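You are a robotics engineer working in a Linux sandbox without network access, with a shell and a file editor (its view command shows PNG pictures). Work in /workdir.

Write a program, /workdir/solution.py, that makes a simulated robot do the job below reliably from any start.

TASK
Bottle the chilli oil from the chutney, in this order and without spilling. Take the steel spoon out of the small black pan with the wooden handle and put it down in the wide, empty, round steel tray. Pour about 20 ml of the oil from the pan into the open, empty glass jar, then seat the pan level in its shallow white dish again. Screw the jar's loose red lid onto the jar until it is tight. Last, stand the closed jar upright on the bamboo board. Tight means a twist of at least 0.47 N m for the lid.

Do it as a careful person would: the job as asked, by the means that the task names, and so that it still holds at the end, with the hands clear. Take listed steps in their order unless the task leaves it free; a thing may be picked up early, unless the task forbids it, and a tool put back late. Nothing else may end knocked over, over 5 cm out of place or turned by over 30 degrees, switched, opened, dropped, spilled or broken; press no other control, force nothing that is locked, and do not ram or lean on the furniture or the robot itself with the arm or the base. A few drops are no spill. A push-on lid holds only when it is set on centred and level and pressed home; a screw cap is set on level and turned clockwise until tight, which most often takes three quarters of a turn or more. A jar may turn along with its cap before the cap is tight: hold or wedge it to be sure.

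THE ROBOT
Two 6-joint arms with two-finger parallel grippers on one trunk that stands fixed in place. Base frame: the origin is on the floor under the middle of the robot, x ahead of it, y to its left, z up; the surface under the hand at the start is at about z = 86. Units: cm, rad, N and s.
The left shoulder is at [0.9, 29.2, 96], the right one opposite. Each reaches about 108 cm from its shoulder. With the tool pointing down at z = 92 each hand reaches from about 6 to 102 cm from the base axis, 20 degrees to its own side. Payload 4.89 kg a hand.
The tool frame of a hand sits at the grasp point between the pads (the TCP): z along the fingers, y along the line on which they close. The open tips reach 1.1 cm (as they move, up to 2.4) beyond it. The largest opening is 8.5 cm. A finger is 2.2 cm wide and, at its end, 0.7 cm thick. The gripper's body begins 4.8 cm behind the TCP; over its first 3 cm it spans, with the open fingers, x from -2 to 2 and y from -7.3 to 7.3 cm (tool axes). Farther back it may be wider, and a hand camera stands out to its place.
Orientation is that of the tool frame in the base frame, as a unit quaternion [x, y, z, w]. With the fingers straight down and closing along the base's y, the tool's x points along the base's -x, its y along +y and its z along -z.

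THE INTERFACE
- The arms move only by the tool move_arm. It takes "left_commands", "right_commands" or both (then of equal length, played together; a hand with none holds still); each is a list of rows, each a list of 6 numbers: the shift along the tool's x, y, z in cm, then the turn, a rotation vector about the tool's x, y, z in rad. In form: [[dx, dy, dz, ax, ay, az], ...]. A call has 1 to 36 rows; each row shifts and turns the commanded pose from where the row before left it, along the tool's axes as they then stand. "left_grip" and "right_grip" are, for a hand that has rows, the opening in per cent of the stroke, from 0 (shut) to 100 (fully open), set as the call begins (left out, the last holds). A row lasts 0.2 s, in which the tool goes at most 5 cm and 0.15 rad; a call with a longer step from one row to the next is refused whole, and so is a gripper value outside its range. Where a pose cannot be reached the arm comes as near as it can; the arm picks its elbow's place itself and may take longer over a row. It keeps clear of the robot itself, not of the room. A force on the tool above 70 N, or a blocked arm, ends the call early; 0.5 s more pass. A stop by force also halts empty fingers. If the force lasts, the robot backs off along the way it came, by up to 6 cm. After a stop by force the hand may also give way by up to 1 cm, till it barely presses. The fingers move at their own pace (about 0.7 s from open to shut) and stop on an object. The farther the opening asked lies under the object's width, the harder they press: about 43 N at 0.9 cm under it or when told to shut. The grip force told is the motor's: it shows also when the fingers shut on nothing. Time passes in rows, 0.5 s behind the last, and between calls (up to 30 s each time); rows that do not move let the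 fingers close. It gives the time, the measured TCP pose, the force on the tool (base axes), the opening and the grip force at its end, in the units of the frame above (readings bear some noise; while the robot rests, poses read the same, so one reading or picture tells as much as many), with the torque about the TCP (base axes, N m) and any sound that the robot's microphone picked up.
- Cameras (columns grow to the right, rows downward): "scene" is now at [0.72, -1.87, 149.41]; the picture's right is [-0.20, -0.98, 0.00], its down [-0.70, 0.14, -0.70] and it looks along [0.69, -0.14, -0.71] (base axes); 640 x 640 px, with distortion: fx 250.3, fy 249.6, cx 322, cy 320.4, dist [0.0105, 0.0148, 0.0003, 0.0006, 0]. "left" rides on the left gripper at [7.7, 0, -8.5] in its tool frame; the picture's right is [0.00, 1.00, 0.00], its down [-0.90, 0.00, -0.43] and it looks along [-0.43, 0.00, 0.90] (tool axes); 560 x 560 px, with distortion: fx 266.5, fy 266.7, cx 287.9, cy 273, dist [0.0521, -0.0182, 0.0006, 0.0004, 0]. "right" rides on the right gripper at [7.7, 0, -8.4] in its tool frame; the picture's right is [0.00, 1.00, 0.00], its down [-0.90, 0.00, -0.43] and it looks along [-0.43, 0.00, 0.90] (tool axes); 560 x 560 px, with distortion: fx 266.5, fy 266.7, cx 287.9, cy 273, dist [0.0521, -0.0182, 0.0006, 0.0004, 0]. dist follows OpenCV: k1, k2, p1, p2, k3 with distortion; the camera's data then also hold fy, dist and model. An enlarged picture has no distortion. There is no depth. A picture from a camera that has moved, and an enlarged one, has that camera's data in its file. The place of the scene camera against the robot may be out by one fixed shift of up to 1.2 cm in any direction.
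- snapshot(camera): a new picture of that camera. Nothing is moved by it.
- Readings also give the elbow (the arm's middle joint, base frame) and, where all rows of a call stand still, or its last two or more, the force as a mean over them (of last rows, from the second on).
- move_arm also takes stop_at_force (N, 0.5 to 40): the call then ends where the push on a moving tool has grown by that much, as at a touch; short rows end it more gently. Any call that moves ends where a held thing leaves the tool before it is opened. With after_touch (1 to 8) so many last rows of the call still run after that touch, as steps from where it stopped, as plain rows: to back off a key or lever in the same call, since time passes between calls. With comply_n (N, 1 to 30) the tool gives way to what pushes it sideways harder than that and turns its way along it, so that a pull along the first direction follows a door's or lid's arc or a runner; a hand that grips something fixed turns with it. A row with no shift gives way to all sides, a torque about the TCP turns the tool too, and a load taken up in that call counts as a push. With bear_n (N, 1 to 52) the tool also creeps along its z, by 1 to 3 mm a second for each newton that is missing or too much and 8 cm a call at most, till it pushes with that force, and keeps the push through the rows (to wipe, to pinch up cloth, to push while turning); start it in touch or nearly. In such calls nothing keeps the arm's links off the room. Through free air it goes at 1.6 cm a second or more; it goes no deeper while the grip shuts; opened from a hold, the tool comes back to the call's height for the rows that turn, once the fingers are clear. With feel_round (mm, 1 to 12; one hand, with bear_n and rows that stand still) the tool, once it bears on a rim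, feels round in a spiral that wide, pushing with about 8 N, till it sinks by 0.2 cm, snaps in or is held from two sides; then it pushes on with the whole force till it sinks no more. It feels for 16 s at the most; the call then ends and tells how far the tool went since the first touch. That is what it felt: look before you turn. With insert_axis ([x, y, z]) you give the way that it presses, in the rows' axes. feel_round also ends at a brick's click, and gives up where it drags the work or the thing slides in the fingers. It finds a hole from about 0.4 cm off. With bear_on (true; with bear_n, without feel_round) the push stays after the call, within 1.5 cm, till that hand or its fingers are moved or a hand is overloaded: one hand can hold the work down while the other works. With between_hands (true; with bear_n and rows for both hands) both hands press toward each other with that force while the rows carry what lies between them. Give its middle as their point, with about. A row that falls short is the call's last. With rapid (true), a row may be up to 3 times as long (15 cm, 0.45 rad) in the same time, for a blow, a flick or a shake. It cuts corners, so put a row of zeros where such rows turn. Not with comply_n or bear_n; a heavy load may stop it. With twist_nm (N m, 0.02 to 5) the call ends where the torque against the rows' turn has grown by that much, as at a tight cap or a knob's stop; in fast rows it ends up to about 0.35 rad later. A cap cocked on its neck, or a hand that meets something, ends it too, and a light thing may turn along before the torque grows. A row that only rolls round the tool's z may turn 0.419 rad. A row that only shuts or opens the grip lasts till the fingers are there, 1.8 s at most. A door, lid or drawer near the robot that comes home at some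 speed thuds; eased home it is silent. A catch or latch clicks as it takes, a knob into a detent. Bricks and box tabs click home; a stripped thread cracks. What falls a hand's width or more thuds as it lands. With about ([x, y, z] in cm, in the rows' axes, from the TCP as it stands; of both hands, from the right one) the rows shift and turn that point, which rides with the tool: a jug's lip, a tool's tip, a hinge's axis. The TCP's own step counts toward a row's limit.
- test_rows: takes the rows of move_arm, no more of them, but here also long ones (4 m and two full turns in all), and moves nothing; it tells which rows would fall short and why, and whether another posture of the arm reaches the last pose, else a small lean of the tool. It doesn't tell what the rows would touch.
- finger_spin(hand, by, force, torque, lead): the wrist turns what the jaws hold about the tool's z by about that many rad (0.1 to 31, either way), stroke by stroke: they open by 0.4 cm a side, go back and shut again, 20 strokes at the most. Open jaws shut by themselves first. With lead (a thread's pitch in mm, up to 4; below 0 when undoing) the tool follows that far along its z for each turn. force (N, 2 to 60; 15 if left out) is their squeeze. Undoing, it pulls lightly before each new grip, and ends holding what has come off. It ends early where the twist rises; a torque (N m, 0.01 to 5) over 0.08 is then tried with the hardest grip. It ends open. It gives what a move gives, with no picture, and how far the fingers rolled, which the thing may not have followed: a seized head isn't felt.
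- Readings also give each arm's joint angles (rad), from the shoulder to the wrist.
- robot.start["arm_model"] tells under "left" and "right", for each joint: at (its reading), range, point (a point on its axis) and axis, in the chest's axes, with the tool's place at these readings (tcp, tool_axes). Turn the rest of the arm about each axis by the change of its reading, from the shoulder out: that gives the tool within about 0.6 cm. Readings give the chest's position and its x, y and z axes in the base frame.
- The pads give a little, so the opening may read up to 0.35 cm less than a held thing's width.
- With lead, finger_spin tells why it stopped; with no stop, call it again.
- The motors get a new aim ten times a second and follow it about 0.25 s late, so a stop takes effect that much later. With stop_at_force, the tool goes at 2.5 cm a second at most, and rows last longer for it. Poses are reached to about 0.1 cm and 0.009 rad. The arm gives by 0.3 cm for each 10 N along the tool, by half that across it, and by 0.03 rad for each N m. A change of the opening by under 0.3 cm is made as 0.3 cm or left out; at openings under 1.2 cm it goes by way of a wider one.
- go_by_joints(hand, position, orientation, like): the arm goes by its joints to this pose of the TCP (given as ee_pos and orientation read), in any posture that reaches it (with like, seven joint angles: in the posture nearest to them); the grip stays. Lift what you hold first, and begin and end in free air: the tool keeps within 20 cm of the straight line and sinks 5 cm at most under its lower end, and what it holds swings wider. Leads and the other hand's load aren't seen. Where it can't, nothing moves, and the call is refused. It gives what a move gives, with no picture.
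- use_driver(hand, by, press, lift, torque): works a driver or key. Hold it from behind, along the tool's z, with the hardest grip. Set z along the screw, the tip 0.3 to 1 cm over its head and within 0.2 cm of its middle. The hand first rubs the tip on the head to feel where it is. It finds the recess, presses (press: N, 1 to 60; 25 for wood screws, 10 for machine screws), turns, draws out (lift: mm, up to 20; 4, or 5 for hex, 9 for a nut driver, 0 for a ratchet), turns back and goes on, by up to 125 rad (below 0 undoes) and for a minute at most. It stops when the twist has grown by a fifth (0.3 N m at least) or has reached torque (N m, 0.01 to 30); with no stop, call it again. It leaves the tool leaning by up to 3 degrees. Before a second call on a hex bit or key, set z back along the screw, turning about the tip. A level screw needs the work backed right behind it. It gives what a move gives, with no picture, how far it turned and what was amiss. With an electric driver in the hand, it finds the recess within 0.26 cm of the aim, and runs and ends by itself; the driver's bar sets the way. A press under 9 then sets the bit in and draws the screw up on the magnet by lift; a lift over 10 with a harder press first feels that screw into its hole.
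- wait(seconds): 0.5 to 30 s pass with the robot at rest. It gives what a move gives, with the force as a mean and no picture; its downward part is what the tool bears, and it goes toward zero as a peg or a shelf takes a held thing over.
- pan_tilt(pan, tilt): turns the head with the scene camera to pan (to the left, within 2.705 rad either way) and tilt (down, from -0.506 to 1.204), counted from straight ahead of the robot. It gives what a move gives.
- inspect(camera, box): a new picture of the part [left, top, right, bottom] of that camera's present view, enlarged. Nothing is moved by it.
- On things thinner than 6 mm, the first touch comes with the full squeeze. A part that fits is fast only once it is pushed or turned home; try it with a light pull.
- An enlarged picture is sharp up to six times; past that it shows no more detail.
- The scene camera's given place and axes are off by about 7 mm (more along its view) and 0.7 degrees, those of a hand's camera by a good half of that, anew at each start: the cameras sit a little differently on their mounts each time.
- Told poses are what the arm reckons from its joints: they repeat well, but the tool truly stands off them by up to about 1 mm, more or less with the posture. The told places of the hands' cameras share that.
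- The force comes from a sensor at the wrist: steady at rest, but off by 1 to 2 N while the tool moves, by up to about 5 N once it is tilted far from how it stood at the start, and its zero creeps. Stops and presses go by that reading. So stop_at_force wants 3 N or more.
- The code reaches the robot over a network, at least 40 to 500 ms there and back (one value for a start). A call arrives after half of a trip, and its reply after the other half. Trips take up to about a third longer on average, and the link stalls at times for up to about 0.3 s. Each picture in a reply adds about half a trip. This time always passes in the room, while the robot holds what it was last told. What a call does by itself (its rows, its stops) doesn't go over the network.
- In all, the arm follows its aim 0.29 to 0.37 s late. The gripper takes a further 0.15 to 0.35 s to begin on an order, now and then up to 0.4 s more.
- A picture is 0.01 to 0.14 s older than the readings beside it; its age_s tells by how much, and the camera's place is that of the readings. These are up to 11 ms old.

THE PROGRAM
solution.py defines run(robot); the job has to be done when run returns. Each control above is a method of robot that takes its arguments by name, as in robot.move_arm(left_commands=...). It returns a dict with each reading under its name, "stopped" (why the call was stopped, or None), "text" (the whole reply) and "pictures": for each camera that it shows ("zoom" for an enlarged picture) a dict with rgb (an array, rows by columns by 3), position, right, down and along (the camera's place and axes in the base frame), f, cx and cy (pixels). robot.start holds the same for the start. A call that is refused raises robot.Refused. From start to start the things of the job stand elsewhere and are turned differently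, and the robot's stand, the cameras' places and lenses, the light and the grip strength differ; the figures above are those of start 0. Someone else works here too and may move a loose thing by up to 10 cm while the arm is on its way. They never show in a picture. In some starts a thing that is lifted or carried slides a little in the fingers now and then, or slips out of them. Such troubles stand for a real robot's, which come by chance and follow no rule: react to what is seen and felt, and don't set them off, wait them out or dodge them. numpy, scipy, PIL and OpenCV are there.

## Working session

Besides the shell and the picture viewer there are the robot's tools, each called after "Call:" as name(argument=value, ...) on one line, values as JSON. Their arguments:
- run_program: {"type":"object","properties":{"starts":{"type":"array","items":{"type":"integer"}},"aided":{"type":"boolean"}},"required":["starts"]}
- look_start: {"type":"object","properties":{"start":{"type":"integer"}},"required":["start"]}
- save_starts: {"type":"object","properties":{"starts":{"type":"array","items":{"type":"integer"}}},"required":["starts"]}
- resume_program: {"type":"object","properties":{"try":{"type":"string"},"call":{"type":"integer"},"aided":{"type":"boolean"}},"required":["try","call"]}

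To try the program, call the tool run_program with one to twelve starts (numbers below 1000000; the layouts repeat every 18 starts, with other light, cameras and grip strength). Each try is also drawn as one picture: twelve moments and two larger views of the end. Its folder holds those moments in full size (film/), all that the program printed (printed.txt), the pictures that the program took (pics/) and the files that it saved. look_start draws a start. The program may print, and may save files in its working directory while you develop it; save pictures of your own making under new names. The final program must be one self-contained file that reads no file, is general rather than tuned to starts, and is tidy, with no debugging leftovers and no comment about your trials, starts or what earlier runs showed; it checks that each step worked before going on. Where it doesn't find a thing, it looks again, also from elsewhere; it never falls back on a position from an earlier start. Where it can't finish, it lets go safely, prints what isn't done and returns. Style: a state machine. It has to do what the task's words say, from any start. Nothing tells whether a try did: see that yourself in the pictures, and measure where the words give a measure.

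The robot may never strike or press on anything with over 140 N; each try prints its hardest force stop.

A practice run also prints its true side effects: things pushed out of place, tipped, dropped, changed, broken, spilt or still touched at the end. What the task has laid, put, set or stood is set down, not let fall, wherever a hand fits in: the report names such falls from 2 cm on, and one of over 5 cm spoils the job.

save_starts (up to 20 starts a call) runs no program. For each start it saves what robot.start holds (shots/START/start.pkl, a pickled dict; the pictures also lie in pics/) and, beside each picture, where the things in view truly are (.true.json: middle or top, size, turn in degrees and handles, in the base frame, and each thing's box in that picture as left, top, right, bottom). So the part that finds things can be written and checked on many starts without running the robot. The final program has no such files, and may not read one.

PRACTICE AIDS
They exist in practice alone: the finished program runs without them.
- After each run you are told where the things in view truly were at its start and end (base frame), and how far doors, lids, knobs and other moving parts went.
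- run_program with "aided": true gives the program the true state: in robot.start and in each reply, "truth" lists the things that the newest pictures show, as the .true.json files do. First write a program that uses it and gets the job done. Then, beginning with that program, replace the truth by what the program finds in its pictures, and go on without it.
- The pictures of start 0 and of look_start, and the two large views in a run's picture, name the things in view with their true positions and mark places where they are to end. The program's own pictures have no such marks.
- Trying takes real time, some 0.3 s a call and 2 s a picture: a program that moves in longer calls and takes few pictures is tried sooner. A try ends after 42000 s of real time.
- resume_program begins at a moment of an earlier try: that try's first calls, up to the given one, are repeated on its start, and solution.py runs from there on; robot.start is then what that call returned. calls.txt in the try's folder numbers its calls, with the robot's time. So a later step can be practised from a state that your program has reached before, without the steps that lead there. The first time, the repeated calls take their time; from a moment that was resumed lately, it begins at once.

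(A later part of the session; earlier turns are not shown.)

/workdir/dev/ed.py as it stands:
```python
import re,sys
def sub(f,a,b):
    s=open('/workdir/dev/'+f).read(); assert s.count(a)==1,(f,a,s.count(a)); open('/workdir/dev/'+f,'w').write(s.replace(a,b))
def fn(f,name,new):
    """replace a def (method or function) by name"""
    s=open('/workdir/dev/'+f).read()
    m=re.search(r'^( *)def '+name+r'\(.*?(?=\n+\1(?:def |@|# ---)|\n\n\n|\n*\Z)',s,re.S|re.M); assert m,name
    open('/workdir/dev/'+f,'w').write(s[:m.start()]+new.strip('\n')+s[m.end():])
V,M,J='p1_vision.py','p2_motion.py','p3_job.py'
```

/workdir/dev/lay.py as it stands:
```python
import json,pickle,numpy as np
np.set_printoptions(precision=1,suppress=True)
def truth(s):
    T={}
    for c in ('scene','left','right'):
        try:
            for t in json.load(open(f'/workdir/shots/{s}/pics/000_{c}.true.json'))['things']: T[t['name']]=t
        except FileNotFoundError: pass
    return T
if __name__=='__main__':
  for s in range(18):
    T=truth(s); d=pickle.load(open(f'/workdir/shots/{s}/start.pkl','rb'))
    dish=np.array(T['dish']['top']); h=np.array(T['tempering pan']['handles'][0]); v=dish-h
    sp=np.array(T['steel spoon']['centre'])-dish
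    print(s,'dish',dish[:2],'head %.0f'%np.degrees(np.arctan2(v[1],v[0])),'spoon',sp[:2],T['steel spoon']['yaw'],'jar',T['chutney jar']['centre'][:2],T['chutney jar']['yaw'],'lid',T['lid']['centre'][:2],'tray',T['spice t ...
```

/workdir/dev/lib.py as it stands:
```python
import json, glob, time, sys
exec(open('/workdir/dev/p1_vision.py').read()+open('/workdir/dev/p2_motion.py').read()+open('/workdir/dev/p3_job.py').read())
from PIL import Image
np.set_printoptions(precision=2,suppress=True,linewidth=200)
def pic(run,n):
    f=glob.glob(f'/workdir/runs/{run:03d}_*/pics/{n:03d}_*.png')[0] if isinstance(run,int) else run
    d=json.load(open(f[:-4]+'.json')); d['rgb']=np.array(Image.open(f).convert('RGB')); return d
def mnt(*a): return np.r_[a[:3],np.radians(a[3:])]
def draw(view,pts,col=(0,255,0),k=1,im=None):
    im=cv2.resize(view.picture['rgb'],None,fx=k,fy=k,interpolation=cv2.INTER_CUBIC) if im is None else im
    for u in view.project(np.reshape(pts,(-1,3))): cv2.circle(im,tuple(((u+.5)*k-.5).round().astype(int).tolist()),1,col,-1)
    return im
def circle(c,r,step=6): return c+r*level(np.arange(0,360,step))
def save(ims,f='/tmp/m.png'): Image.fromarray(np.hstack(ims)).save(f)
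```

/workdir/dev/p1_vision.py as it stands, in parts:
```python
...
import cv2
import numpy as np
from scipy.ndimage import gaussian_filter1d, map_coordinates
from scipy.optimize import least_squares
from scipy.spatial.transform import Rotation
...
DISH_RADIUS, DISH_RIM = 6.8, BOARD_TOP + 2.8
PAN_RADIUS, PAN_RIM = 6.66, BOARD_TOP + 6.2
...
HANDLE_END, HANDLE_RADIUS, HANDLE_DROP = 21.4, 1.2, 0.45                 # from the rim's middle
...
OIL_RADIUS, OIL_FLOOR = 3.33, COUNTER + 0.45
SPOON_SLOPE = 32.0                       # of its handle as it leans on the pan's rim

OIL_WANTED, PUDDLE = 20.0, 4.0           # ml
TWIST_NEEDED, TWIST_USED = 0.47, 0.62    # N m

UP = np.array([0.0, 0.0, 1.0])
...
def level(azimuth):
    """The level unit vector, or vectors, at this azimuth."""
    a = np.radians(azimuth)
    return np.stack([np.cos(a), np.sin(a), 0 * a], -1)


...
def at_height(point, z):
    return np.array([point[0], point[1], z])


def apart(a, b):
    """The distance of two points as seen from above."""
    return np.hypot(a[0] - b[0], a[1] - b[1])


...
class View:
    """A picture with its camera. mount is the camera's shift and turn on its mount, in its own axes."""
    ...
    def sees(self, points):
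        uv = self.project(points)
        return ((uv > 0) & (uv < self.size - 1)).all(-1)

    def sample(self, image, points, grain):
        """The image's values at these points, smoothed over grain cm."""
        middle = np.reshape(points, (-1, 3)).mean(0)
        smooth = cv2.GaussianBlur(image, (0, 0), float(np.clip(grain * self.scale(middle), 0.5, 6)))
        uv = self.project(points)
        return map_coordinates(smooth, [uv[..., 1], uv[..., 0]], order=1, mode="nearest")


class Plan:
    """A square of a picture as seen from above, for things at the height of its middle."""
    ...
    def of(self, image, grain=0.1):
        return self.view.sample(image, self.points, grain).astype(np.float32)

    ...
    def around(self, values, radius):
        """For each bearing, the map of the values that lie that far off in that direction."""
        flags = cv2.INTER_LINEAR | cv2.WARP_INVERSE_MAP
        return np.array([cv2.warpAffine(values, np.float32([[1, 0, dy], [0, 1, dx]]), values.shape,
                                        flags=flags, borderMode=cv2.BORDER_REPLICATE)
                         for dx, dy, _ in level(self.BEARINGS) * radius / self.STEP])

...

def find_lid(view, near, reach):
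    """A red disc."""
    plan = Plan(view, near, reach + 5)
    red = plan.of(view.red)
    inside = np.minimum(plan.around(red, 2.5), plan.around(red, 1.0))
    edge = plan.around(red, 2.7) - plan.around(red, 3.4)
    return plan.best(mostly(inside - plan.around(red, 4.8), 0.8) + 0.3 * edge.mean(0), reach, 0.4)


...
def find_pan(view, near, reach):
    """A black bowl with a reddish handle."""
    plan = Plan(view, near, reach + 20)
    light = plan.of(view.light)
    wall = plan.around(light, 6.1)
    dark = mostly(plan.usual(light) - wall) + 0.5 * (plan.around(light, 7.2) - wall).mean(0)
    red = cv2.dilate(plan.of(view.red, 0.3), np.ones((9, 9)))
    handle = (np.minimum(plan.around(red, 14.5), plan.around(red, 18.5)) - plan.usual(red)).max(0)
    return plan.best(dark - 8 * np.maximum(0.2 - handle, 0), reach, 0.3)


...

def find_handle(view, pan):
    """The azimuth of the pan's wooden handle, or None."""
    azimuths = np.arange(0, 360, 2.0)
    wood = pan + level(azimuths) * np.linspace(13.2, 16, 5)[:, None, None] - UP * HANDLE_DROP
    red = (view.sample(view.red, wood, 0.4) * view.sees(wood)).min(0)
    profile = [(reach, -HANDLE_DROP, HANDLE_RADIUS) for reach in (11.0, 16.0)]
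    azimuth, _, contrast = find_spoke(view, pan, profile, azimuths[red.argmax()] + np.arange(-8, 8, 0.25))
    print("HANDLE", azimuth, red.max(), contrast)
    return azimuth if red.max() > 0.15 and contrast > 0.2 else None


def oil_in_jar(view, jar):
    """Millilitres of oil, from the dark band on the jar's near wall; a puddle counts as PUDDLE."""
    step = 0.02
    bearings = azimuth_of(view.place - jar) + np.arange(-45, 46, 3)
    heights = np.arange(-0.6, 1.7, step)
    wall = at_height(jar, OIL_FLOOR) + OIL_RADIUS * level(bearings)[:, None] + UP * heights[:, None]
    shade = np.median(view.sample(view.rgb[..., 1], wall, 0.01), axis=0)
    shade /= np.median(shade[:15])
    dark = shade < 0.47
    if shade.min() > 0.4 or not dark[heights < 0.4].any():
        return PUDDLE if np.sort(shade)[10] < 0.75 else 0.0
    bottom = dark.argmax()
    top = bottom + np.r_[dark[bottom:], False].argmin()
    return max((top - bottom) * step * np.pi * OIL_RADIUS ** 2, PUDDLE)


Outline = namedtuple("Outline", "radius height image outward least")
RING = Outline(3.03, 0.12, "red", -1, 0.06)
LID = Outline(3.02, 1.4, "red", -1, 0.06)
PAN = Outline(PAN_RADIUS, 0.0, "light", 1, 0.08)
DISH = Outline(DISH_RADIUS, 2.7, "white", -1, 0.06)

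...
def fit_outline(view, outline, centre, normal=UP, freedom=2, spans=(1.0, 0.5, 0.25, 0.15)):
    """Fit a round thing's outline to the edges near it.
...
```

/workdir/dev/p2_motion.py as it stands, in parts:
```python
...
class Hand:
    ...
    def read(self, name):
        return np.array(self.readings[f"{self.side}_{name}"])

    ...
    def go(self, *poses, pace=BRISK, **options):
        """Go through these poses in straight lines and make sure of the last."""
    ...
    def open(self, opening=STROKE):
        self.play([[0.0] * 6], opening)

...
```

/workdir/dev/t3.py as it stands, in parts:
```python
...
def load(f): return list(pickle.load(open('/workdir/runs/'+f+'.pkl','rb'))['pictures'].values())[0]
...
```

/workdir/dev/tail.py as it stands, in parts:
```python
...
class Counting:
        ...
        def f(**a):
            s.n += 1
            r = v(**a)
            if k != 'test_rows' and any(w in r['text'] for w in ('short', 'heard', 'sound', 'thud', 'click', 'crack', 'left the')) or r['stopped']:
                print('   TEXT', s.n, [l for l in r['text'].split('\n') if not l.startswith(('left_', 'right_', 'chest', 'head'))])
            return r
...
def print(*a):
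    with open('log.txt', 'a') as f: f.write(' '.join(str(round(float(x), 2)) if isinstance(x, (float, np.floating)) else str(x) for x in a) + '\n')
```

Call:
resume_program(try="012_start13", call=226)

```text
start 13: the program ran to its end; ended at 360 s after 48 calls; force stops 0; side effects: chutney jar is still touched; picture: runs/013_start13/film.png
truly, at the start (base frame, cm): steel spoon middle [77.7, -10.0, 93.0], turned -84.0 degrees; spice tin lid middle [47.1, -47.5, 86.8], turned -80.0 degrees; tempering pan middle [71.2, -6.9, 91.7], turned -90.0 degrees; chutney jar middle [45.6, -4.5, 90.4], turned 136.0 degrees; dish top [77.4, -4.6, 88.6], turned -90.0 degrees; bamboo board middle [76.3, -1.5, 86.9], turned -94.0 degrees; lid middle [47.0, 17.0, 86.7], turned -90.0 degrees
truly, at the end (base frame, cm): spice tin lid middle [47.1, -47.0, 86.8], turned -80.0 degrees; tempering pan middle [72.1, -6.6, 91.7], turned -90.0 degrees; chutney jar middle [45.0, -4.9, 90.4], turned 118.0 degrees; dish top [77.4, -4.6, 88.6], turned -90.0 degrees; bamboo board middle [76.3, -1.5, 86.9], turned -94.0 degrees; lid middle [45.0, -4.9, 94.4], turned -24.0 degrees; flowered dish middle [77.4, -4.6, 89.2], turned -90.0 degrees; garlic clove middle [66.4, 32.3, 87.0], turned -90.0 degrees; garlic clove middle [63.2, 34.2, 87.0], turned -142.0 degrees; turmeric cup middle [69.2, -41.1, 88.2], turned -90.0 degrees; left counter cupboard door middle [34.7, -15.1, 49.0], turned to 0.0 degrees (shut 0.0, open 94.0)
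truly, parts that move: small burner knob turns from 0 (shut) to 160 (open) degrees: 0 at the start, 0 to 0 on the way, 0 at the end; top left counter drawer slides from 0 (shut) to 705 (open) mm: 0 at the start, 0 to 0 on the way, 0 at the end; left counter cupboard door turns from 0 (shut) to 94 (open) degrees: 0 at the start, 0 to 0 on the way, 0 at the end; second left counter drawer slides from 0 (shut) to 705 (open) mm: 0 at the start, 0 to 0 on the way, 0 at the end
```

```bash
cd /workdir/runs; cut -c1-220 013_start13/log.txt; cat 013_start13/printed.txt | tail -5
```

```text
start 0.0 [45.56 -4.24 95.58] F [0.4 1.1 0.1] T [-0.07 -0.01  0.02] w 6.05 | R [44.99 -4.76 90.41] [-2.1 -3.2  0.7] [ 0.08 -0.05  0.17]
turn 37.0 [45.6  -4.24 95.55] F [2.4 0.  0. ] T [0.08 0.08 0.06] w 6.05 | R [44.95 -4.75 90.42] [-3.8 -1.4  1.3] [-0.04 -0.09  0.1 ]
turn 73.5 [45.61 -4.3  95.5 ] F [ 3.8 -2.8 -2.4] T [-0.04  0.03  0.09] w 6.05 | R [44.93 -4.7  90.42] [-5.   0.6  1.4] [-0.05 -0.08  0.09]
open 73.5 [45.66 -4.33 95.49] F [ 0.7  0.  -0.4] T [0.01 0.1  0.01] w 7.36 | R [45.   -4.76 90.41] [-2.1 -3.4  0.6] [ 0.08 -0.05  0.14]
back 73.5 [45.54 -4.19 95.59] F [0.4 1.  0.1] T [-0.13  0.06  0.  ] w 7.36 | R [44.99 -4.75 90.41] [-2.2 -2.7  0.5] [ 0.07 -0.04  0.11]
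LID [-0.01  0.35 -0.23] [0.02 0.15 0.99] 0.85
R sees Fit(centre=array([45.05, -4.61, 95.23]), normal=array([-0.05, -0.06,  1.  ]), share=np.float64(0.7833333333333333))
shut 73.5 [45.51 -4.21 95.62] F [ 2.5 -0.1  0. ] T [-0.09  0.05  0.01] w 6.08 | R [44.95 -4.75 90.41] [-4.  -2.1  0. ] [ 0.1  -0.09  0.18]
turn 109.9 [45.51 -4.2  95.57] F [ 5.4 -2.6  0.9] T [-0.14  0.01  0.08] w 6.08 | R [44.86 -4.7  90.4 ] [-5.8  0.1  0.1] [ 0.09 -0.15  0.15]
turn 146.7 [45.55 -4.25 95.56] F [ 4.9 -3.9  0.3] T [-0.25 -0.22  0.08] w 6.08 | R [44.84 -4.65 90.41] [-7.2  1.7  0. ] [ 0.18 -0.13  0.06]
open 146.7 [45.62 -4.33 95.55] F [0.  0.3 0.1] T [-0.03  0.02  0.  ] w 7.33 | R [45.03 -4.73 90.41] [-1.  -2.5  0.3] [ 0.06 -0.04  0.14]
back 146.7 [45.45 -4.11 95.52] F [ 0.7  0.1 -0.1] T [0.   0.09 0.01] w 7.33 | R [45.02 -4.72 90.41] [-1.7 -2.6  0.4] [ 0.06 -0.03  0.14]
LID [ 0.08  0.19 -0.27] [0.01 0.13 0.99] 0.89
R sees Fit(centre=array([45.09, -4.58, 95.16]), normal=array([-0.04, -0.05,  1.  ]), share=np.float64(0.85))
shut 146.7 [45.5  -4.12 95.57] F [2.5 0.9 3. ] T [-0.04 -0.27  0.02] w 6.11 | R [44.91 -4.75 90.4 ] [-4.3 -1.9  0.3] [0.09 0.17 0.15]
turn 183.5 [45.57 -4.16 95.55] F [ 4.8 -3.2 -0.1] T [-0.17 -0.17  0.08] w 6.11 | R [44.87 -4.68 90.41] [-6.   0.3  0.2] [ 0.07 -0.06  0.08]
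turn 220.0 [45.57 -4.25 95.48] F [ 8.  -3.5  0.2] T [-0.38 -0.1   0.08] w 6.11 | R [44.78 -4.62 90.41] [-9.1  1.7  0.6] [ 0.11 -0.14  0.1 ]
open 220.0 [45.66 -4.31 95.45] F [0.8 0.8 0.4] T [-0.1   0.13  0.01] w 7.33 | R [45.01 -4.76 90.4 ] [-2.1 -3.2  0.5] [ 0.04 -0.03  0.12]
back 220.0 [45.38 -4.06 95.41] F [1.1 0.4 0.2] T [-0.05  0.17  0.01] w 7.33 | R [45.   -4.76 90.41] [-1.9 -2.   0.4] [ 0.06 -0.04  0.08]
LID [ 0.17  0.1  -0.26] [0.02 0.12 0.99] 0.93
R sees Fit(centre=array([45.1 , -4.56, 95.07]), normal=array([-0.04, -0.05,  1.  ]), share=np.float64(0.85))
shut 220.0 [45.45 -4.07 95.5 ] F [5.4 0.7 1.8] T [-0.24  0.   -0.01] w 6.11 | R [44.87 -4.75 90.44] [-6.  -2.5  0. ] [ 0.18 -0.16  0.21]
turn 224.2 [45.47 -4.07 95.49] F [5.4 0.7 1.9] T [-0.08  0.1   0.07] w 6.11 | R [44.87 -4.75 90.43] [-5.9 -2.5  0.3] [ 0.11 -0.17  0.1 ]
turn 228.9 [45.48 -4.07 95.48] F [5.3 0.6 1.2] T [-0.02 -0.09  0.06] w 6.11 | R [44.84 -4.75 90.43] [-6.2 -2.6  0.7] [ 0.12 -0.18  0.13]
turn 233.3 [45.48 -4.05 95.48] F [ 5.9 -1.1  1. ] T [-0.12 -0.05  0.08] w 6.11 | R [44.82 -4.72 90.44] [-6.5 -1.3 -0.2] [ 0.07 -0.12  0.13]
turn 238.1 [45.49 -4.07 95.47] F [5.7 0.1 1.6] T [-0.06 -0.16  0.08] w 6.11 | R [44.81 -4.72 90.4 ] [-6.8 -1.4  0.6] [-0.01 -0.03  0.1 ]
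turn 242.3 [45.5  -4.1  95.47] F [ 6.7 -0.1  1.2] T [-0.03 -0.03  0.09] w 6.11 | R [44.8  -4.72 90.4 ] [-7.2 -1.5  0.7] [ 0.07 -0.19  0.11]
turn 246.6 [45.51 -4.1  95.46] F [ 5.5 -1.2  1. ] T [ 0.08 -0.17  0.26] w 6.11 | R [44.79 -4.7  90.4 ] [-8.2 -0.8  0. ] [ 0.09 -0.18 -0.09]
turn 251.1 [45.54 -4.13 95.46] F [ 6.1 -0.6  0.5] T [-0.26 -0.08  0.4 ] w 6.11 | R [44.8  -4.71 90.4 ] [-7.6 -0.5  0.6] [ 0.13 -0.14 -0.2 ]
turn 255.2 [45.56 -4.1  95.46] F [ 6.1 -3.9  1.9] T [ 0.01 -0.1   0.56] w 6.11 | R [44.8  -4.7  90.41] [-8.6  0.9  0.9] [-0.02 -0.12 -0.32]
turn 259.6 [45.54 -4.15 95.46] F [ 6.5 -3.8 -0.1] T [-0.26 -0.12  0.68] w 6.11 | R [44.82 -4.69 90.39] [-8.3  1.9  0.4] [ 0.07 -0.07 -0.5 ]
turn 264.1 [45.57 -4.17 95.47] F [ 6.7 -3.6  0.2] T [-0.12 -0.05  0.81] w 6.11 | R [44.83 -4.69 90.39] [-7.9  2.   0.5] [-0.01 -0.06 -0.63]
turn 268.9 [45.47 -4.22 95.46] F [ 5.8 -6.9  0.2] T [-0.26 -0.13  0.71] w 6.11 | R [44.88 -4.63 90.39] [-7.1  5.   0.5] [-0.02 -0.05 -0.5 ]
turn 273.3 [45.47 -4.24 95.46] F [ 6.5 -6.6  0.2] T [-0.38 -0.11  0.93] w 6.11 | R [44.86 -4.63 90.4 ] [-7.6  5.5  0.2] [-0.05 -0.08 -0.69]
turn 278.1 [45.55 -4.21 95.49] F [ 7.8 -6.9  1.3] T [-0.23 -0.01  0.82] w 6.11 | R [44.82 -4.63 90.38] [-8.7  5.5  0.7] [-0.12 -0.13 -0.65]
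turn 282.3 [45.62 -4.22 95.51] F [ 9.6 -7.2  0.7] T [-0.25 -0.18  0.77] w 6.05 | R [44.7  -4.6  90.41] [-11.4   4.8   0.7] [-0.16 -0.22 -0.51]
turn 287.5 [45.52 -4.35 95.53] F [  8.1 -11.1  -0.8] T [-0.35 -0.16  0.56] w 6.05 | R [44.8  -4.51 90.4 ] [-9.4  8.9  2. ] [-0.3  -0.13 -0.31]
turn 292.4 [45.46 -4.43 95.51] F [  6.  -14.5   1.2] T [-0.51 -0.03  0.52] w 6.05 | R [44.86 -4.37 90.4 ] [-7.6 13.1  1.1] [-0.27 -0.15 -0.33]
open 292.4 [45.58 -4.64 95.52] F [ 0.5 -0.4  0.1] T [0.08 0.08 0.  ] w 7.36 | R [45.03 -4.75 90.42] [-1.8 -2.5  0.1] [ 0.08 -0.01  0.09]
back 292.4 [45.33 -3.64 95.14] F [0.5 0.8 0.1] T [-0.09  0.07  0.02] w 7.36 | R [45.02 -4.74 90.42] [-2.2 -1.9  0.3] [ 0.08 -0.02  0.04]
LID [-0.37 -0.82  0.03] [0.   0.12 0.99] 0.93
R sees Fit(centre=array([44.54, -5.07, 95.05]), normal=array([-0.03, -0.04,  1.  ]), share=np.float64(0.8583333333333333))
shut 292.4 [45.27 -3.6  95.1 ] F [-2.2  0.4  1.4] T [0.04 0.21 0.  ] w 6.02 | R [45.1  -4.75 90.39] [ 1.2 -3.   0.4] [0.11 0.08 0.07]
turn 295.7 [45.32 -3.55 95.1 ] F [0.9 2.9 0.5] T [-0.03  0.03  0.61] w 6.02 | R [45.   -4.77 90.41] [-2.5 -3.6  0.6] [ 0.08  0.1  -0.53]
turn 299.4 [45.37 -3.61 95.08] F [1.2 0.4 0.4] T [-0.03  0.05  1.11] w 6.02 | R [45.01 -4.8  90.43] [-3.1 -2.7 -0.1] [ 0.11 -0.05 -1.01]
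open 299.4 [45.27 -3.58 95.1 ] F [0.4 1.2 0. ] T [-0.14  0.05  0.01] w 7.3 | R [44.98 -4.7  90.39] [-2.9 -2.5  0.9] [0.06 0.08 0.07]
LID [-0.22 -0.87 -0.01] [0.02 0.1  0.99] 0.92
R sees Fit(centre=array([45.09, -4.44, 94.95]), normal=array([0.06, 0.08, 1.  ]), share=np.float64(0.6916666666666667))
```

```bash
cd /workdir/runs; grep -v -E '^(CAL|HELD|RING|\{|OIL.* 0.0$)' 012_start1/log.txt | cut -c1-230 | sed -n 1,200p | awk '/take_spoon/{p=1} p' | head -90; cat 012_start1/printed.txt | tail -3
```

```text
   51 s  take_spoon
SPOT pan [87.45  4.89 94.  ] 0.78
HANDLE 207.75 0.36 0.91
PAN [87.33  4.83 94.22]
SPOON 278.75 -0.4 1.54
TEST right hand would fall short: row 2, 4 (row 2: joint 3 at its end (1 is at the shoulder); short by 7.8 cm and 0.873 rad; no clear posture reaches the last pose from here; it does with the tool turned by [0.035, -0.227, -0.14] 
SPOT pan [87.5   4.71 94.22] 0.98
SPOON 275.75 -0.2 2.57
WIDTH 1.6 20.0
   68 s  lay_spoon
   TEXT 59 ['t: 79.5', "right joints allow a turn about the tool's z of: [1.396, -4.538]", "stopped in row 16 (right hand): the force on the tool changed by as much as was asked; the commanded pose now lies on the row's line, as f
LAID [ 53.33 -23.19  88.85] 1.6
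   82 s  turn_wrist
   90 s  take_pan
SPOT pan [87.41  4.87 94.22] 1.0
HANDLE 200.75 0.31 1.03
PAN [87.44  4.89 94.14]
  106 s  watch_jar
SPOT jar [59.47  4.74 93.27] 1.0
  114 s  pour
OIL 146.9 48.4 4.0
OIL 149.2 48.4 8.4
OIL 151.6 48.4 9.8
OIL 153.9 48.4 10.5
OIL 157.7 50.9 14.6
OIL 160.0 50.9 14.6
OIL 163.5 52.1 15.3
OIL 167.0 53.6 19.5
OIL 169.3 53.6 19.5
OIL 172.8 54.5 21.6
OIL 178.6 39.5 20.9
OIL 182.6 0.2 20.2
  187 s  seat_pan
DISH [0.54 0.57 0.  ] 0.45
  190 s  find_dish
SPOT dish [87.94  5.   90.6 ] 0.5
  204 s  seat_pan
DISH [-0.03  0.43  0.  ] 0.44
FORCE [ 0.7 -0.3 -1.6]
SEATED [ 0.08 -0.04  0.04] 0.4 1.0
  218 s  choose_stand
STAND [79.44 24.   87.8 ]
  226 s  hold_jar
SPOT jar [59.66  4.75 93.27] 0.95
SPOT jar [59.66  4.77 93.27] 0.86
SPOT jar [59.71  4.72 93.27] 0.67
  236 s  take_lid
SPOT jar [59.52  4.74 93.27] 0.7
SPOT lid [56.97 26.97 87.5 ] 1.0
SPOT lid [56.96 27.02 87.5 ] 1.0
  250 s  set_lid
LID [-0.04 -0.01 -0.67] [-0.    0.01  1.  ] 0.98
   TEXT 194 ['t: 252.0', "left joints allow a turn about the tool's z of: [1.222, -4.712]", 'stopped in row 6 (left hand): the held thing left the tool; the commanded pose is now the measured one']
         trouble: the left hand stopped: stopped in row 6 (left hand): the held thing left the tool; the commanded pose is now the measured one
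  252 s  set_lid
LID [ 0.    0.   -0.45] [0. 0. 1.] 0.0
LID [ 2.46  4.24 -0.08] [-1. -0.  0.] 0.0
         trouble: the left hand fell short
  258 s  set_lid
LID [ 0.    0.   -0.45] [0. 0. 1.] 0.0
         trouble: the left hand fell short
  260 s  set_lid
LID [ 0.    0.   -0.45] [0. 0. 1.] 0.0
LID [ 0.    0.   -0.45] [0. 0. 1.] 0.0
LID [ 0.2  -0.06 -3.94] [-0.09 -0.16  0.98] 0.74
RIGHT SEES Fit(centre=array([59.24,  4.72, 93.84]), normal=array([-0.12,  0.08,  0.99]), share=np.float64(0.3416666666666667)) [59.52  4.74 96.3 ]
SET False [-0.15  0.05 -1.85] [-0.1 -0.5  0.5]
  268 s  screw_lid
TURN 75 [59.33  4.77 95.97] [-0.6 -0.8  0.7] [ 0.1  -0.06  0.  ] [-0.13  0.15  0.08] None
TURN 150 [59.53  4.7  96.18] [-0.3 -0.8  0.9] [ 0.13 -0.02 -0.01] [-0.11  0.16  0.13] None
TURN 224 [59.49  4.7  95.74] [-0.7 -0.8  0.7] [ 0.12 -0.08 -0.01] [-0.09  0.22  0.25] None
TURN 298 [59.46  4.75 95.78] [-0.1 -0.7  0.8] [0.12 0.01 0.01] [-0.09  0.18  0.15] None
TURN 373 [59.51  4.71 95.23] [-0.1 -0.8  0.7] [0.12 0.01 0.  ] [-0.1   0.18  0.16] None
TURN 447 [59.51  4.76 94.82] [-0.4 -0.4  0.9] [ 0.07 -0.01  0.  ] [-0.11  0.18  0.16] None
TURN 522 [59.46  4.82 94.34] [-0.4 -0.6  0.7] [ 0.11 -0.04 -0.01] [-0.09  0.2   0.18] None
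   TEXT 237 ['t: 352.6', "left joints allow a turn about the tool's z of: [1.571, -4.363]", 'stopped in row 2 (left hand): the torque grew by the amount asked; the commanded pose is now the measured one']
TURN 524 [59.56  4.72 96.98] [-0.2  0.   0.7] [ 0.14  0.04 -0.24] [-0.14  0.09  0.36] stopped in row 2 (left hand): the torque grew by the amount asked; the commanded pose is now the measured one
LID [-0.21 -0.72 -2.99] [ 0.   -0.04  1.  ] 0.73
  353 s  carry_jar
   TEXT 245 ['t: 367.9', "left joints allow a turn about the tool's z of: [1.222, -4.712]", "stopped in row 13 (left hand): the force on the tool changed by as much as was asked; the commanded pose now lies on the row's line, as f
STOOD True [19.88 19.37  0.8 ]
FINAL Fit(centre=array([79.35, 23.79, 95.07]), normal=array([0., 0., 1.]), share=np.float64(0.8166666666666667))
The job is done.
```

```bash
cd /workdir/dev; cat > /tmp/t.py <<'EOF'
exec(open('/workdir/dev/lib.py').read())
ims=[]
for run,m,pan,az in [('012_start1',mnt(-0.29,0.01,0.75,0.11,0.05,0.08),[87.44,4.89,94.14],(207.75,200.75)),('012_start5',np.zeros(6),[82.4,0,94.1],(207.5,))]:
    v=View(pic(f'/workdir/runs/{run}/pics/082_right.png',0),m); pan=np.array(pan)
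    im=draw(v,circle(pan,PAN_RADIUS))
    for a,c in zip(az,[(0,255,0),(255,0,255)]):
        for s in (-1.2,1.2):
            im=draw(v,[pan+level(a)*r+level(a+90)*s-UP*.45 for r in np.arange(11,21,.5)],c,im=im)
    ims.append(im)
save(ims)
EOF
python3 /tmp/t.py
```

```text
(no output)
```

View /tmp/m.png

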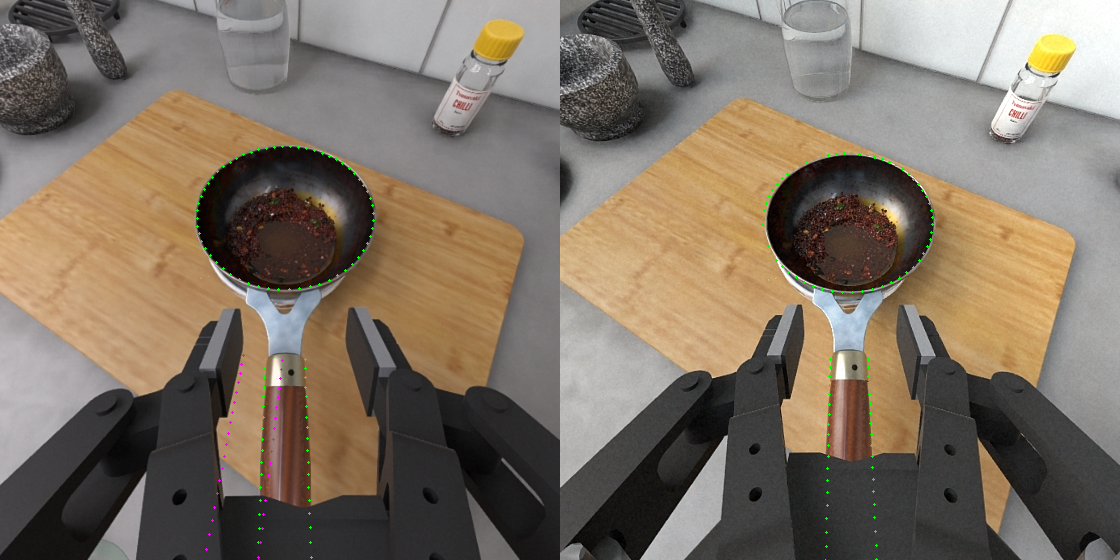

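```bash
cd /workdir/runs; for r in 012_start1 012_start13 012_start9 012_start5; do echo $r; ls $r/pics/*.png | sed 's/.*\///' | awk '/right/' | head -24 | tr '\n' ' '; echo; done; cat /workdir/dev/mont.py
```

```text
012_start1
000_right.png 032_right.png 034_right.png 038_right.png 041_right.png 045_right.png 051_right.png 056_right.png 067_right.png 069_right.png 074_right.png 082_right.png 087_right.png 089_right.png 091_right.png 094_right.png 104_right.png 107_right.png 111_right.png 116_right.png 121_right.png 125_right.png 130_right.png 134_right.png 
012_start13
000_right.png 032_right.png 034_right.png 037_right.png 041_right.png 044_right.png 050_right.png 055_right.png 065_right.png 069_right.png 080_right.png 082_right.png 087_right.png 095_right.png 100_right.png 102_right.png 104_right.png 106_right.png 117_right.png 119_right.png 123_right.png 128_right.png 132_right.png 137_right.png 
012_start9
000_right.png 032_right.png 034_right.png 037_right.png 041_right.png 045_right.png 051_right.png 055_right.png 066_right.png 068_right.png 073_right.png 081_right.png 086_right.png 088_right.png 090_right.png 093_right.png 103_right.png 106_right.png 110_right.png 115_right.png 119_right.png 124_right.png 128_right.png 133_right.png 
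012_start5
000_right.png 032_right.png 035_right.png 038_right.png 042_right.png 046_right.png 052_right.png 057_right.png 067_right.png 069_right.png 074_right.png 082_right.png 092_right.png 102_right.png 112_right.png 122_right.png 
import sys
from PIL import Image
out=sys.argv[1]; cols=int(sys.argv[2]); size=int(sys.argv[3]); fs=sys.argv[4:]
rows=(len(fs)+cols-1)//cols
im=Image.new('RGB',(cols*size,rows*size))
for i,f in enumerate(fs):
    a=Image.open(f).convert('RGB'); k=size/max(a.size); a=a.resize((int(a.size[0]*k),int(a.size[1]*k)),Image.LANCZOS)
    im.paste(a,((i%cols)*size,(i//cols)*size))
im.save(out)
```

```bash
cd /workdir/runs; python3 ../dev/mont.py /tmp/m.png 3 400 012_start1/pics/0{67,69,74}_right.png 012_start13/pics/0{65,69,87}_right.png
```

```text
(no output)
```

View /tmp/m.png

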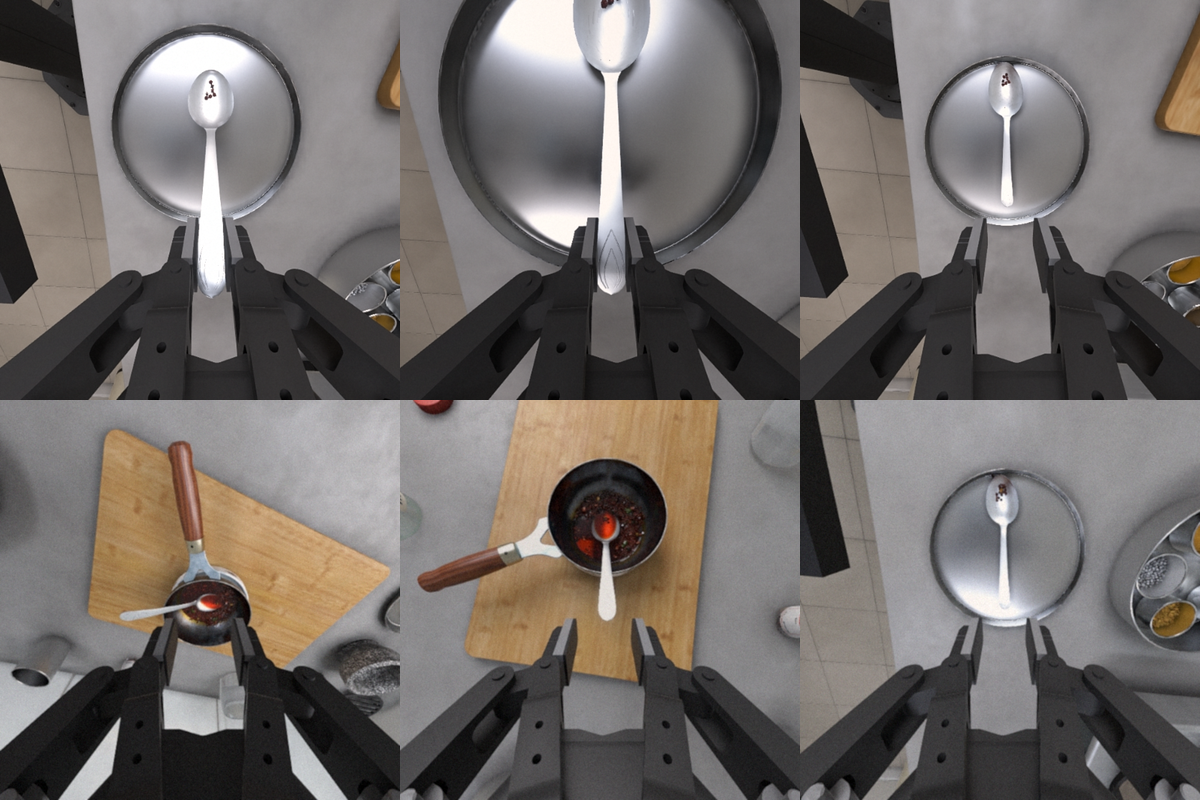

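```bash
cd /workdir/dev; cat > /tmp/t.py <<'EOF'
exec(open('/workdir/dev/lib.py').read())
v=View(pic('/workdir/runs/012_start1/pics/074_right.png',0),mnt(-0.29,0.01,0.75,0.11,0.05,0.08))
c=np.array([53.33,-23.19,87.2]); az=275.75
a=np.arange(-16,5,0.025); b=np.arange(-4,4,0.025)
P=c+a[None,:,None]*level(az)+b[:,None,None]*level(az+90)
im=np.stack([v.sample(v.rgb[...,k],P,0.01) for k in range(3)],-1).astype(np.uint8).copy()
for i in range(0,len(a),40): cv2.line(im,(i,0),(i,12),(255,0,0),1); cv2.putText(im,str(int(round(a[i]))),(i,25),0,0.35,(255,0,0))
for j in range(0,len(b),40): cv2.line(im,(0,j),(12,j),(255,0,0),1)
save([im])
EOF
python3 /tmp/t.py
```

```text
(no output)
```

View /tmp/m.png

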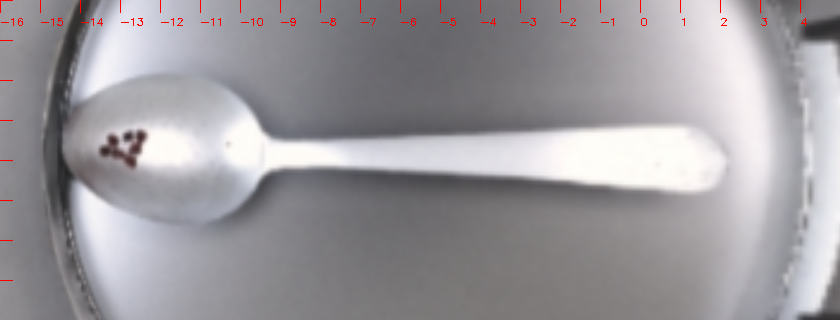

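```bash
cd /workdir/dev; cp p1_vision.py p1_old.py; cp p2_motion.py p2_old.py; cp p3_job.py p3_old.py
cat > /tmp/e.py <<'EOF'
exec(open('/workdir/dev/ed.py').read())
sub(V,'plan.around(red, 14.5), plan.around(red, 18.5)','plan.around(red, 13.5), plan.around(red, 16.0)')
fn(V,'find_handle','''
def find_handle(view, pan):
    """The azimuth of the pan's wooden handle, or None."""
    azimuths = np.arange(0, 360, 0.25)
    line = pan + level(azimuths) * np.linspace(13, 15.5, 6)[:, None, None] - UP * HANDLE_DROP
    probes = line + level(azimuths + 90) * np.array([-1.45, -0.8, 0.8, 1.45])[:, None, None, None]
    red = view.sample(view.red, probes, 0.2) * view.sees(line)
    score = gaussian_filter1d((red[[1, 2]] - red[[0, 3]]).mean(1).min(0), 2.0, mode="wrap")
    return azimuths[score.argmax()] if score.max() > 0.08 else None


def find_lying_spoon(view, near, reach):
    """A spoon's outline: how well it fits, its middle and the azimuth in which its handle points."""
    plan = Plan(view, near, reach + 9)
    slope = np.gradient(plan.of(view.white, 0.12)) * plan.seen
    slope = slope[0] + 1j * slope[1]
    grain = slope ** 2 / (np.abs(slope) ** 2 + 0.025 ** 2)
    along = np.arange(-8.0, 8.1, 0.5)
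    side = along + 1j * np.interp(along, *np.transpose(SPOON_OUTLINE))
    edge, run = np.r_[side, side.conj()], np.r_[np.gradient(side), np.gradient(side.conj())]
    margin, size = int(9 / plan.STEP), len(grain)
    fits = []
    for azimuth in np.arange(0, 360, 2.0):
        spin = np.exp(1j * np.radians(azimuth))
        cells = np.round(edge * spin / plan.STEP) + margin * (1 + 1j)
        score = sum(-(grain[i:i + size - 2 * margin, j:j + size - 2 * margin] * weight).real
                    for i, j, weight in zip(cells.real.astype(int), cells.imag.astype(int),
                                            (run * spin / np.abs(run)).conj() ** 2)) / len(edge)
        i, j = np.unravel_index(score.argmax(), score.shape)
        fits.append(Lying(score[i, j], plan.points[i + margin, j + margin], azimuth))
    return max(fits, key=lambda fit: fit.score)
''')
sub(V,'def find_handle(view, pan):','def find_handle(view, pan):')
sub(V,'DISH = Outline(DISH_RADIUS, 2.7, "white", -1, 0.06)','CAP = Outline(3.02, 1.95, "red", -1, 0.06)       # the lid on the jar, down to the ring\nDISH = Outline(DISH_RADIUS, 0.0, "white", -1, 0.06)')
sub(V,'''SPOON_SLOPE = 32.0                       # of its handle as it leans on the pan's rim
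''','''SPOON_SLOPE = 32.0                       # of its handle as it leans on the pan's rim
SPOON_OUTLINE = [(-8.3, 0.0), (-7.8, 0.85), (-6.8, 1.5), (-5.1, 1.85), (-3.7, 1.3), (-3.0, 0.35),
                 (1.2, 0.48), (7.2, 0.82), (8.3, 0.2)]   # from its middle, and its half width there
''')
sub(V,'''def find_lid(view, near, reach):''','''Lying = namedtuple("Lying", "score middle azimuth")


def find_lid(view, near, reach):''')
EOF
python3 /tmp/e.py; cat > /tmp/t.py <<'EOF'
exec(open('/workdir/dev/lib.py').read())
import pickle
from lay import truth
def V_(run,n,m=np.zeros(6)): return View(pic(glob.glob(f'/workdir/runs/{run}/pics/{n:03d}_*.png')[0],0),m)
print('handle')
for run,n,pan in [('012_start1',82,[87.44,4.89,94.1]),('012_start5',82,[82.4,0,94.1]),('012_start9',81,[77.4,0,94.1]),('012_start13',95,[77.1,-4.9,94]),('012_start1',51,[87.44,4.89,94.1]),('012_start13',65,[77.1,-4.9,94])]:
    v=V_(run,n); p=find_pan(v,np.array(pan),14); f=fit_outline(v,PAN,p,freedom=3); print(run,n,p,f.centre,f.share,find_handle(v,f.centre))
print('spoon')
for run,n,c in [('012_start1',74,[52.7,-18.6,87]),('012_start13',87,[47.1,-47.5,87]),('012_start9',73,[45,-41.4,87]),('012_start5',74,[46.3,-28.5,87]),('012_start13',69,[77,-5,88.6]),('012_start13',65,[77,-5,88.6]),('012_start1',82,[87,5,88.6]),('012_start1',32,[59,-10,87]),('012_start13',32,[50,-30,87])]:
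    t=time.time(); print(run,n,find_lying_spoon(V_(run,n),np.array(c,float),14),round(time.time()-t,1))
print('scene pan')
for s in range(18):
    d=pickle.load(open(f'/workdir/shots/{s}/start.pkl','rb')); v=View(d['pictures']['scene']); p=find_pan(v,np.array([55,0,PAN_RIM]),52)
    print(s, None if p is None else round(apart(p,truth(s)['dish']['top']),1), end='; ')
EOF
python3 /tmp/t.py
```

```text
Traceback (most recent call last):
  File "/tmp/t.py", line 3, in <module>
    from lay import truth
ModuleNotFoundError: No module named 'lay'
```

```bash
cd /workdir/dev; sed -i 's/^import json, glob, time, sys/import json, glob, time, sys, pickle\nsys.path.insert(0,"\/workdir\/dev")/' lib.py; cat >> lib.py <<'EOF'
def V_(run,n,m=np.zeros(6)): return View(pic(glob.glob(f'/workdir/runs/{run}/pics/{n:03d}_*.png')[0],0),m)
EOF
python3 /tmp/t.py
```

```text
handle
012_start1 82 [87.7  4.6 94.1] [87.3  4.5 94.8] 1.0 207.75
012_start5 82 [82.4 -0.2 94.1] [82.7 -0.1 93.7] 1.0 206.25
012_start9 81 [77.4  0.  94.1] [77.5  0.1 94.4] 1.0 207.0
012_start13 95 [76.6 -4.9 94. ] [77.1 -4.8 93.5] 1.0 207.0
012_start1 51 [87.2  4.9 94.1] [86.9  4.9 94.9] 0.7916666666666666 207.5
012_start13 65 [76.8 -5.2 94. ] [77.5 -5.  93.6] 0.775 207.0
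spoon
012_start1 74 Lying(score=np.float64(0.7975007586548905), middle=array([ 52.7, -16.6,  87. ]), azimuth=np.float64(276.0)) 0.3
012_start13 87 Lying(score=np.float64(0.7593112963347006), middle=array([ 46.1, -46. ,  87. ]), azimuth=np.float64(278.0)) 0.4
012_start9 73 Lying(score=np.float64(0.8106124863225844), middle=array([ 45. , -40.1,  87. ]), azimuth=np.float64(274.0)) 0.4
012_start5 74 Lying(score=np.float64(0.8104609788899577), middle=array([ 46.8, -27.2,  87. ]), azimuth=np.float64(274.0)) 0.3
012_start13 69 Lying(score=np.float64(0.7264636867907265), middle=array([77.2, -9.2, 88.6]), azimuth=np.float64(278.0)) 0.3
012_start13 65 Lying(score=np.float64(0.7712568244708958), middle=array([81.5, -9.2, 88.6]), azimuth=np.float64(300.0)) 0.3
012_start1 82 Lying(score=np.float64(0.6361279283701748), middle=array([75.2, -1.2, 88.6]), azimuth=np.float64(202.0)) 0.3
012_start1 32 Lying(score=np.float64(0.7302049410593415), middle=array([70.2, -5. , 87. ]), azimuth=np.float64(88.0)) 0.3
012_start13 32 Lying(score=np.float64(0.6739637846240742), middle=array([ 60., -16.,  87.]), azimuth=np.float64(92.0)) 0.3
scene pan
0 0.6; 1 0.5; 2 4.7; 3 0.2; 4 0.8; 5 0.7; 6 1.9; 7 1.9; 8 1.4; 9 1.0; 10 1.9; 11 0.7; 12 1.0; 13 1.3; 14 5.1; 15 1.5; 16 1.9; 17 2.6; 
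```

```bash
cd /workdir/dev; cat > /tmp/e.py <<'EOF'
exec(open('/workdir/dev/ed.py').read())
fn(V,'find_lying_spoon','''
def find_lying_spoon(view, near, reach):
    """The best fit of a spoon's outline: its score, its middle and the azimuth in which its handle points."""
    plan, margin = Plan(view, near, reach + 10), int(10 / Plan.STEP)
    slope = np.gradient(plan.of(view.white, 0.12)) * plan.seen
    slope = slope[0] + 1j * slope[1]
    grain = slope ** 2 / (np.abs(slope) ** 2 + 0.04 ** 2)
    windows = sliding_window_view(grain.astype(np.complex64), (len(grain) - 2 * margin,) * 2)

    def edges(points, runs):
        cells = np.round(points / plan.STEP) + margin * (1 + 1j)
        return -np.tensordot(runs.conj() ** 2, windows[cells.real.astype(int), cells.imag.astype(int)], 1).real

    along = np.arange(-8.0, 8.1, 0.5)
    side = along + 1j * np.interp(along, *np.transpose(SPOON_OUTLINE))
    parts = [(part, np.gradient(part) / np.abs(np.gradient(part))) for part in np.split(side, [10, 22])]
    fits = []
    for azimuth in np.arange(0, 360, 2.0):
        spin = np.exp(1j * np.radians(azimuth))
        scores = [(edges(mirror(part) * spin, mirror(run) * spin)
                   - np.maximum(edges(mirror(part + 0.9j) * spin, mirror(run) * spin), 0)) / len(part)
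                  for part, run in parts for mirror in (np.asarray, np.conj)]
        score = (np.mean(scores, axis=0) + np.min(scores, axis=0)) / 2
        i, j = np.unravel_index(score.argmax(), score.shape)
        fits.append(Lying(score[i, j], plan.points[i + margin, j + margin], azimuth))
    return max(fits, key=lambda fit: fit.score)
''')
sub(V,'import numpy as np\n','import numpy as np\nfrom numpy.lib.stride_tricks import sliding_window_view\n')
EOF
python3 /tmp/e.py; cat > /tmp/t.py <<'EOF'
exec(open('/workdir/dev/lib.py').read())
print('spoon')
for run,n,c in [('012_start1',74,[52.7,-18.6,87]),('012_start13',87,[47.1,-47.5,87]),('012_start9',73,[45,-41.4,87]),('012_start5',74,[46.3,-28.5,87]),('012_start13',69,[77,-5,88.6]),('012_start13',65,[77,-5,88.6]),('012_start1',82,[87,5,88.6]),('012_start1',32,[59,-10,87]),('012_start13',32,[50,-30,87]),('012_start13',87,[65,-40,87])]:
    t=time.time(); f=find_lying_spoon(V_(run,n),np.array(c,float),14); print(run,n,round(f.score,2),f.middle,f.azimuth,round(time.time()-t,1))
EOF
python3 /tmp/t.py
```

```text
spoon
012_start1 74 0.5 [ 52.7 -16.6  87. ] 278.0 1.1
012_start13 87 0.51 [ 46.1  -45.75  87.  ] 276.0 0.9
012_start9 73 0.53 [ 45.   -40.15  87.  ] 274.0 0.9
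012_start5 74 0.56 [ 46.8  -27.25  87.  ] 274.0 0.9
012_start13 69 0.31 [71.25 -2.5  88.6 ] 52.0 0.9
012_start13 65 0.47 [81.5 -9.5 88.6] 302.0 0.9
012_start1 82 0.36 [86.25 -0.5  88.6 ] 348.0 0.4
012_start1 32 0.4 [70.25 -1.5  87.  ] 86.0 0.4
012_start13 32 0.28 [ 59.75 -16.5   87.  ] 88.0 0.7
012_start13 87 0.26 [ 65.75 -52.5   87.  ] 312.0 0.9
```

```bash
cd /workdir/dev; ls ../runs/012_start9/pics/*left.png | sed 's/.*\///' | tail -12 | tr '\n' ' '; ls ../runs/013_start13/pics/*.png | sed 's/.*\///' | tr '\n' ' '; ls ../runs/012_start9/pics/*right.png | sed 's/.*\///' | tail -14 | tr '\n' ' '
```

```text
096_left.png 101_left.png 174_left.png 189_left.png 203_left.png 206_left.png 208_left.png 213_left.png 215_left.png 217_left.png 237_left.png 248_left.png 266_left.png 267_right.png 274_left.png 275_right.png 282_left.png 283_right.png 304_left.png 305_right.png 311_left.png 312_right.png 124_right.png 128_right.png 133_right.png 139_right.png 150_right.png 164_right.png 168_right.png 179_right.png 181_right.png 185_right.png 194_right.png 196_right.png 200_right.png 218_right.png 
```

```bash
cd /workdir/runs; python3 ../dev/mont.py /tmp/m.png 4 320 012_start9/pics/{203,206,215,217}_left.png 013_start13/pics/{266_left,267_right,311_left}.png 012_start9/pics/248_left.png; cat > /tmp/t.py <<'EOF'
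exec(open('/workdir/dev/lib.py').read())
m9=mnt(0.04,-0.02,-0.47,-0.2,-0.21,-0.11); m13=mnt(0.11,0.09,-0.28,-0.04,-0.28,-0.16)
v=V_('012_start9',203,m9); jar=np.array([34.14,16.22,93.27])
for z in (87.2,93.27,95.3):
    print('oil red',z,[round(float(np.median(v.sample(v.red,circle(at_height(jar,z),r),0.1))),2) for r in (1,2.5,2.87,4.8)], find_lid(v,at_height(jar,z),3))
print(find_lid(v,np.array([47,22,87.5]),3),[round(float(np.median(v.sample(v.red,circle(np.array([47,22,87.5]),r),0.1))),2) for r in (1,2.5,4.8)])
for o in (LID,CAP):
    for n in (266,274,282,304,311):
        f=fit_outline(V_('013_start13',n,m13),o,np.array([45.5,-4.2,95.2]),freedom=5); g=fit_outline(V_('013_start13',n,m13),o,np.array([45.5,-4.2,95.15])); print(o.height,n,f.centre,f.normal,round(f.share,2),g.centre,round(g.share,2))
    f=fit_outline(V_('012_start9',248,m9),o,np.array([69.4,19.4,96.85]),freedom=5); print(f)
    print(fit_outline(v,o,at_height(jar,95.3),freedom=5))
EOF
python3 /tmp/t.py
```

```text
oil red 87.2 [0.52, 0.45, 0.36, 0.01] [34.39 15.97 87.2 ]
oil red 93.27 [0.41, 0.11, 0.63, 0.01] None
oil red 95.3 [-0.05, 0.28, 0.07, 0.01] None
[47.  22.  87.5] [0.88, 0.88, 0.02]
1.4 266 [45.52 -3.84 95.37] [0.01 0.14 0.99] 0.86 [45.53 -4.02 95.15] 0.43
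1.4 274 [45.53 -3.92 95.25] [0.01 0.13 0.99] 0.88 [45.52 -4.15 95.15] 0.37
1.4 282 [45.54 -3.96 95.15] [0.02 0.12 0.99] 0.93 [45.49 -4.33 95.15] 0.62
1.4 304 [44.95 -4.47 95.16] [0.   0.12 0.99] 0.93 [44.9  -4.88 95.15] 0.62
1.4 311 [45.04 -4.46 95.08] [0.03 0.11 0.99] 0.9 [44.97 -4.74 95.15] 0.65
Fit(centre=array([70.43, 20.38, 98.71]), normal=array([0.69, 0.05, 0.72]), share=np.float64(0.7166666666666667))
Fit(centre=array([34.15, 15.98, 93.53]), normal=array([-0.04, -0.16,  0.99]), share=np.float64(1.0))
1.95 266 [45.52 -4.07 95.34] [0.02 0.08 1.  ] 1.0 [45.47 -4.22 95.15] 0.52
1.95 274 [45.52 -4.15 95.23] [0.02 0.06 1.  ] 1.0 [45.5  -4.25 95.15] 0.63
1.95 282 [45.52 -4.19 95.14] [0.01 0.05 1.  ] 1.0 [45.5  -4.26 95.15] 0.91
1.95 304 [44.91 -4.74 95.14] [-0.01  0.04  1.  ] 1.0 [44.91 -4.81 95.15] 0.85
1.95 311 [44.95 -4.69 95.15] [-0.01  0.02  1.  ] 1.0 [44.97 -4.73 95.15] 1.0
Fit(centre=array([70.13, 20.46, 98.84]), normal=array([0.39, 0.09, 0.92]), share=np.float64(0.6666666666666666))
Fit(centre=array([34.18, 15.66, 93.2 ]), normal=array([-0.05, -0.23,  0.97]), share=np.float64(0.9333333333333333))
```

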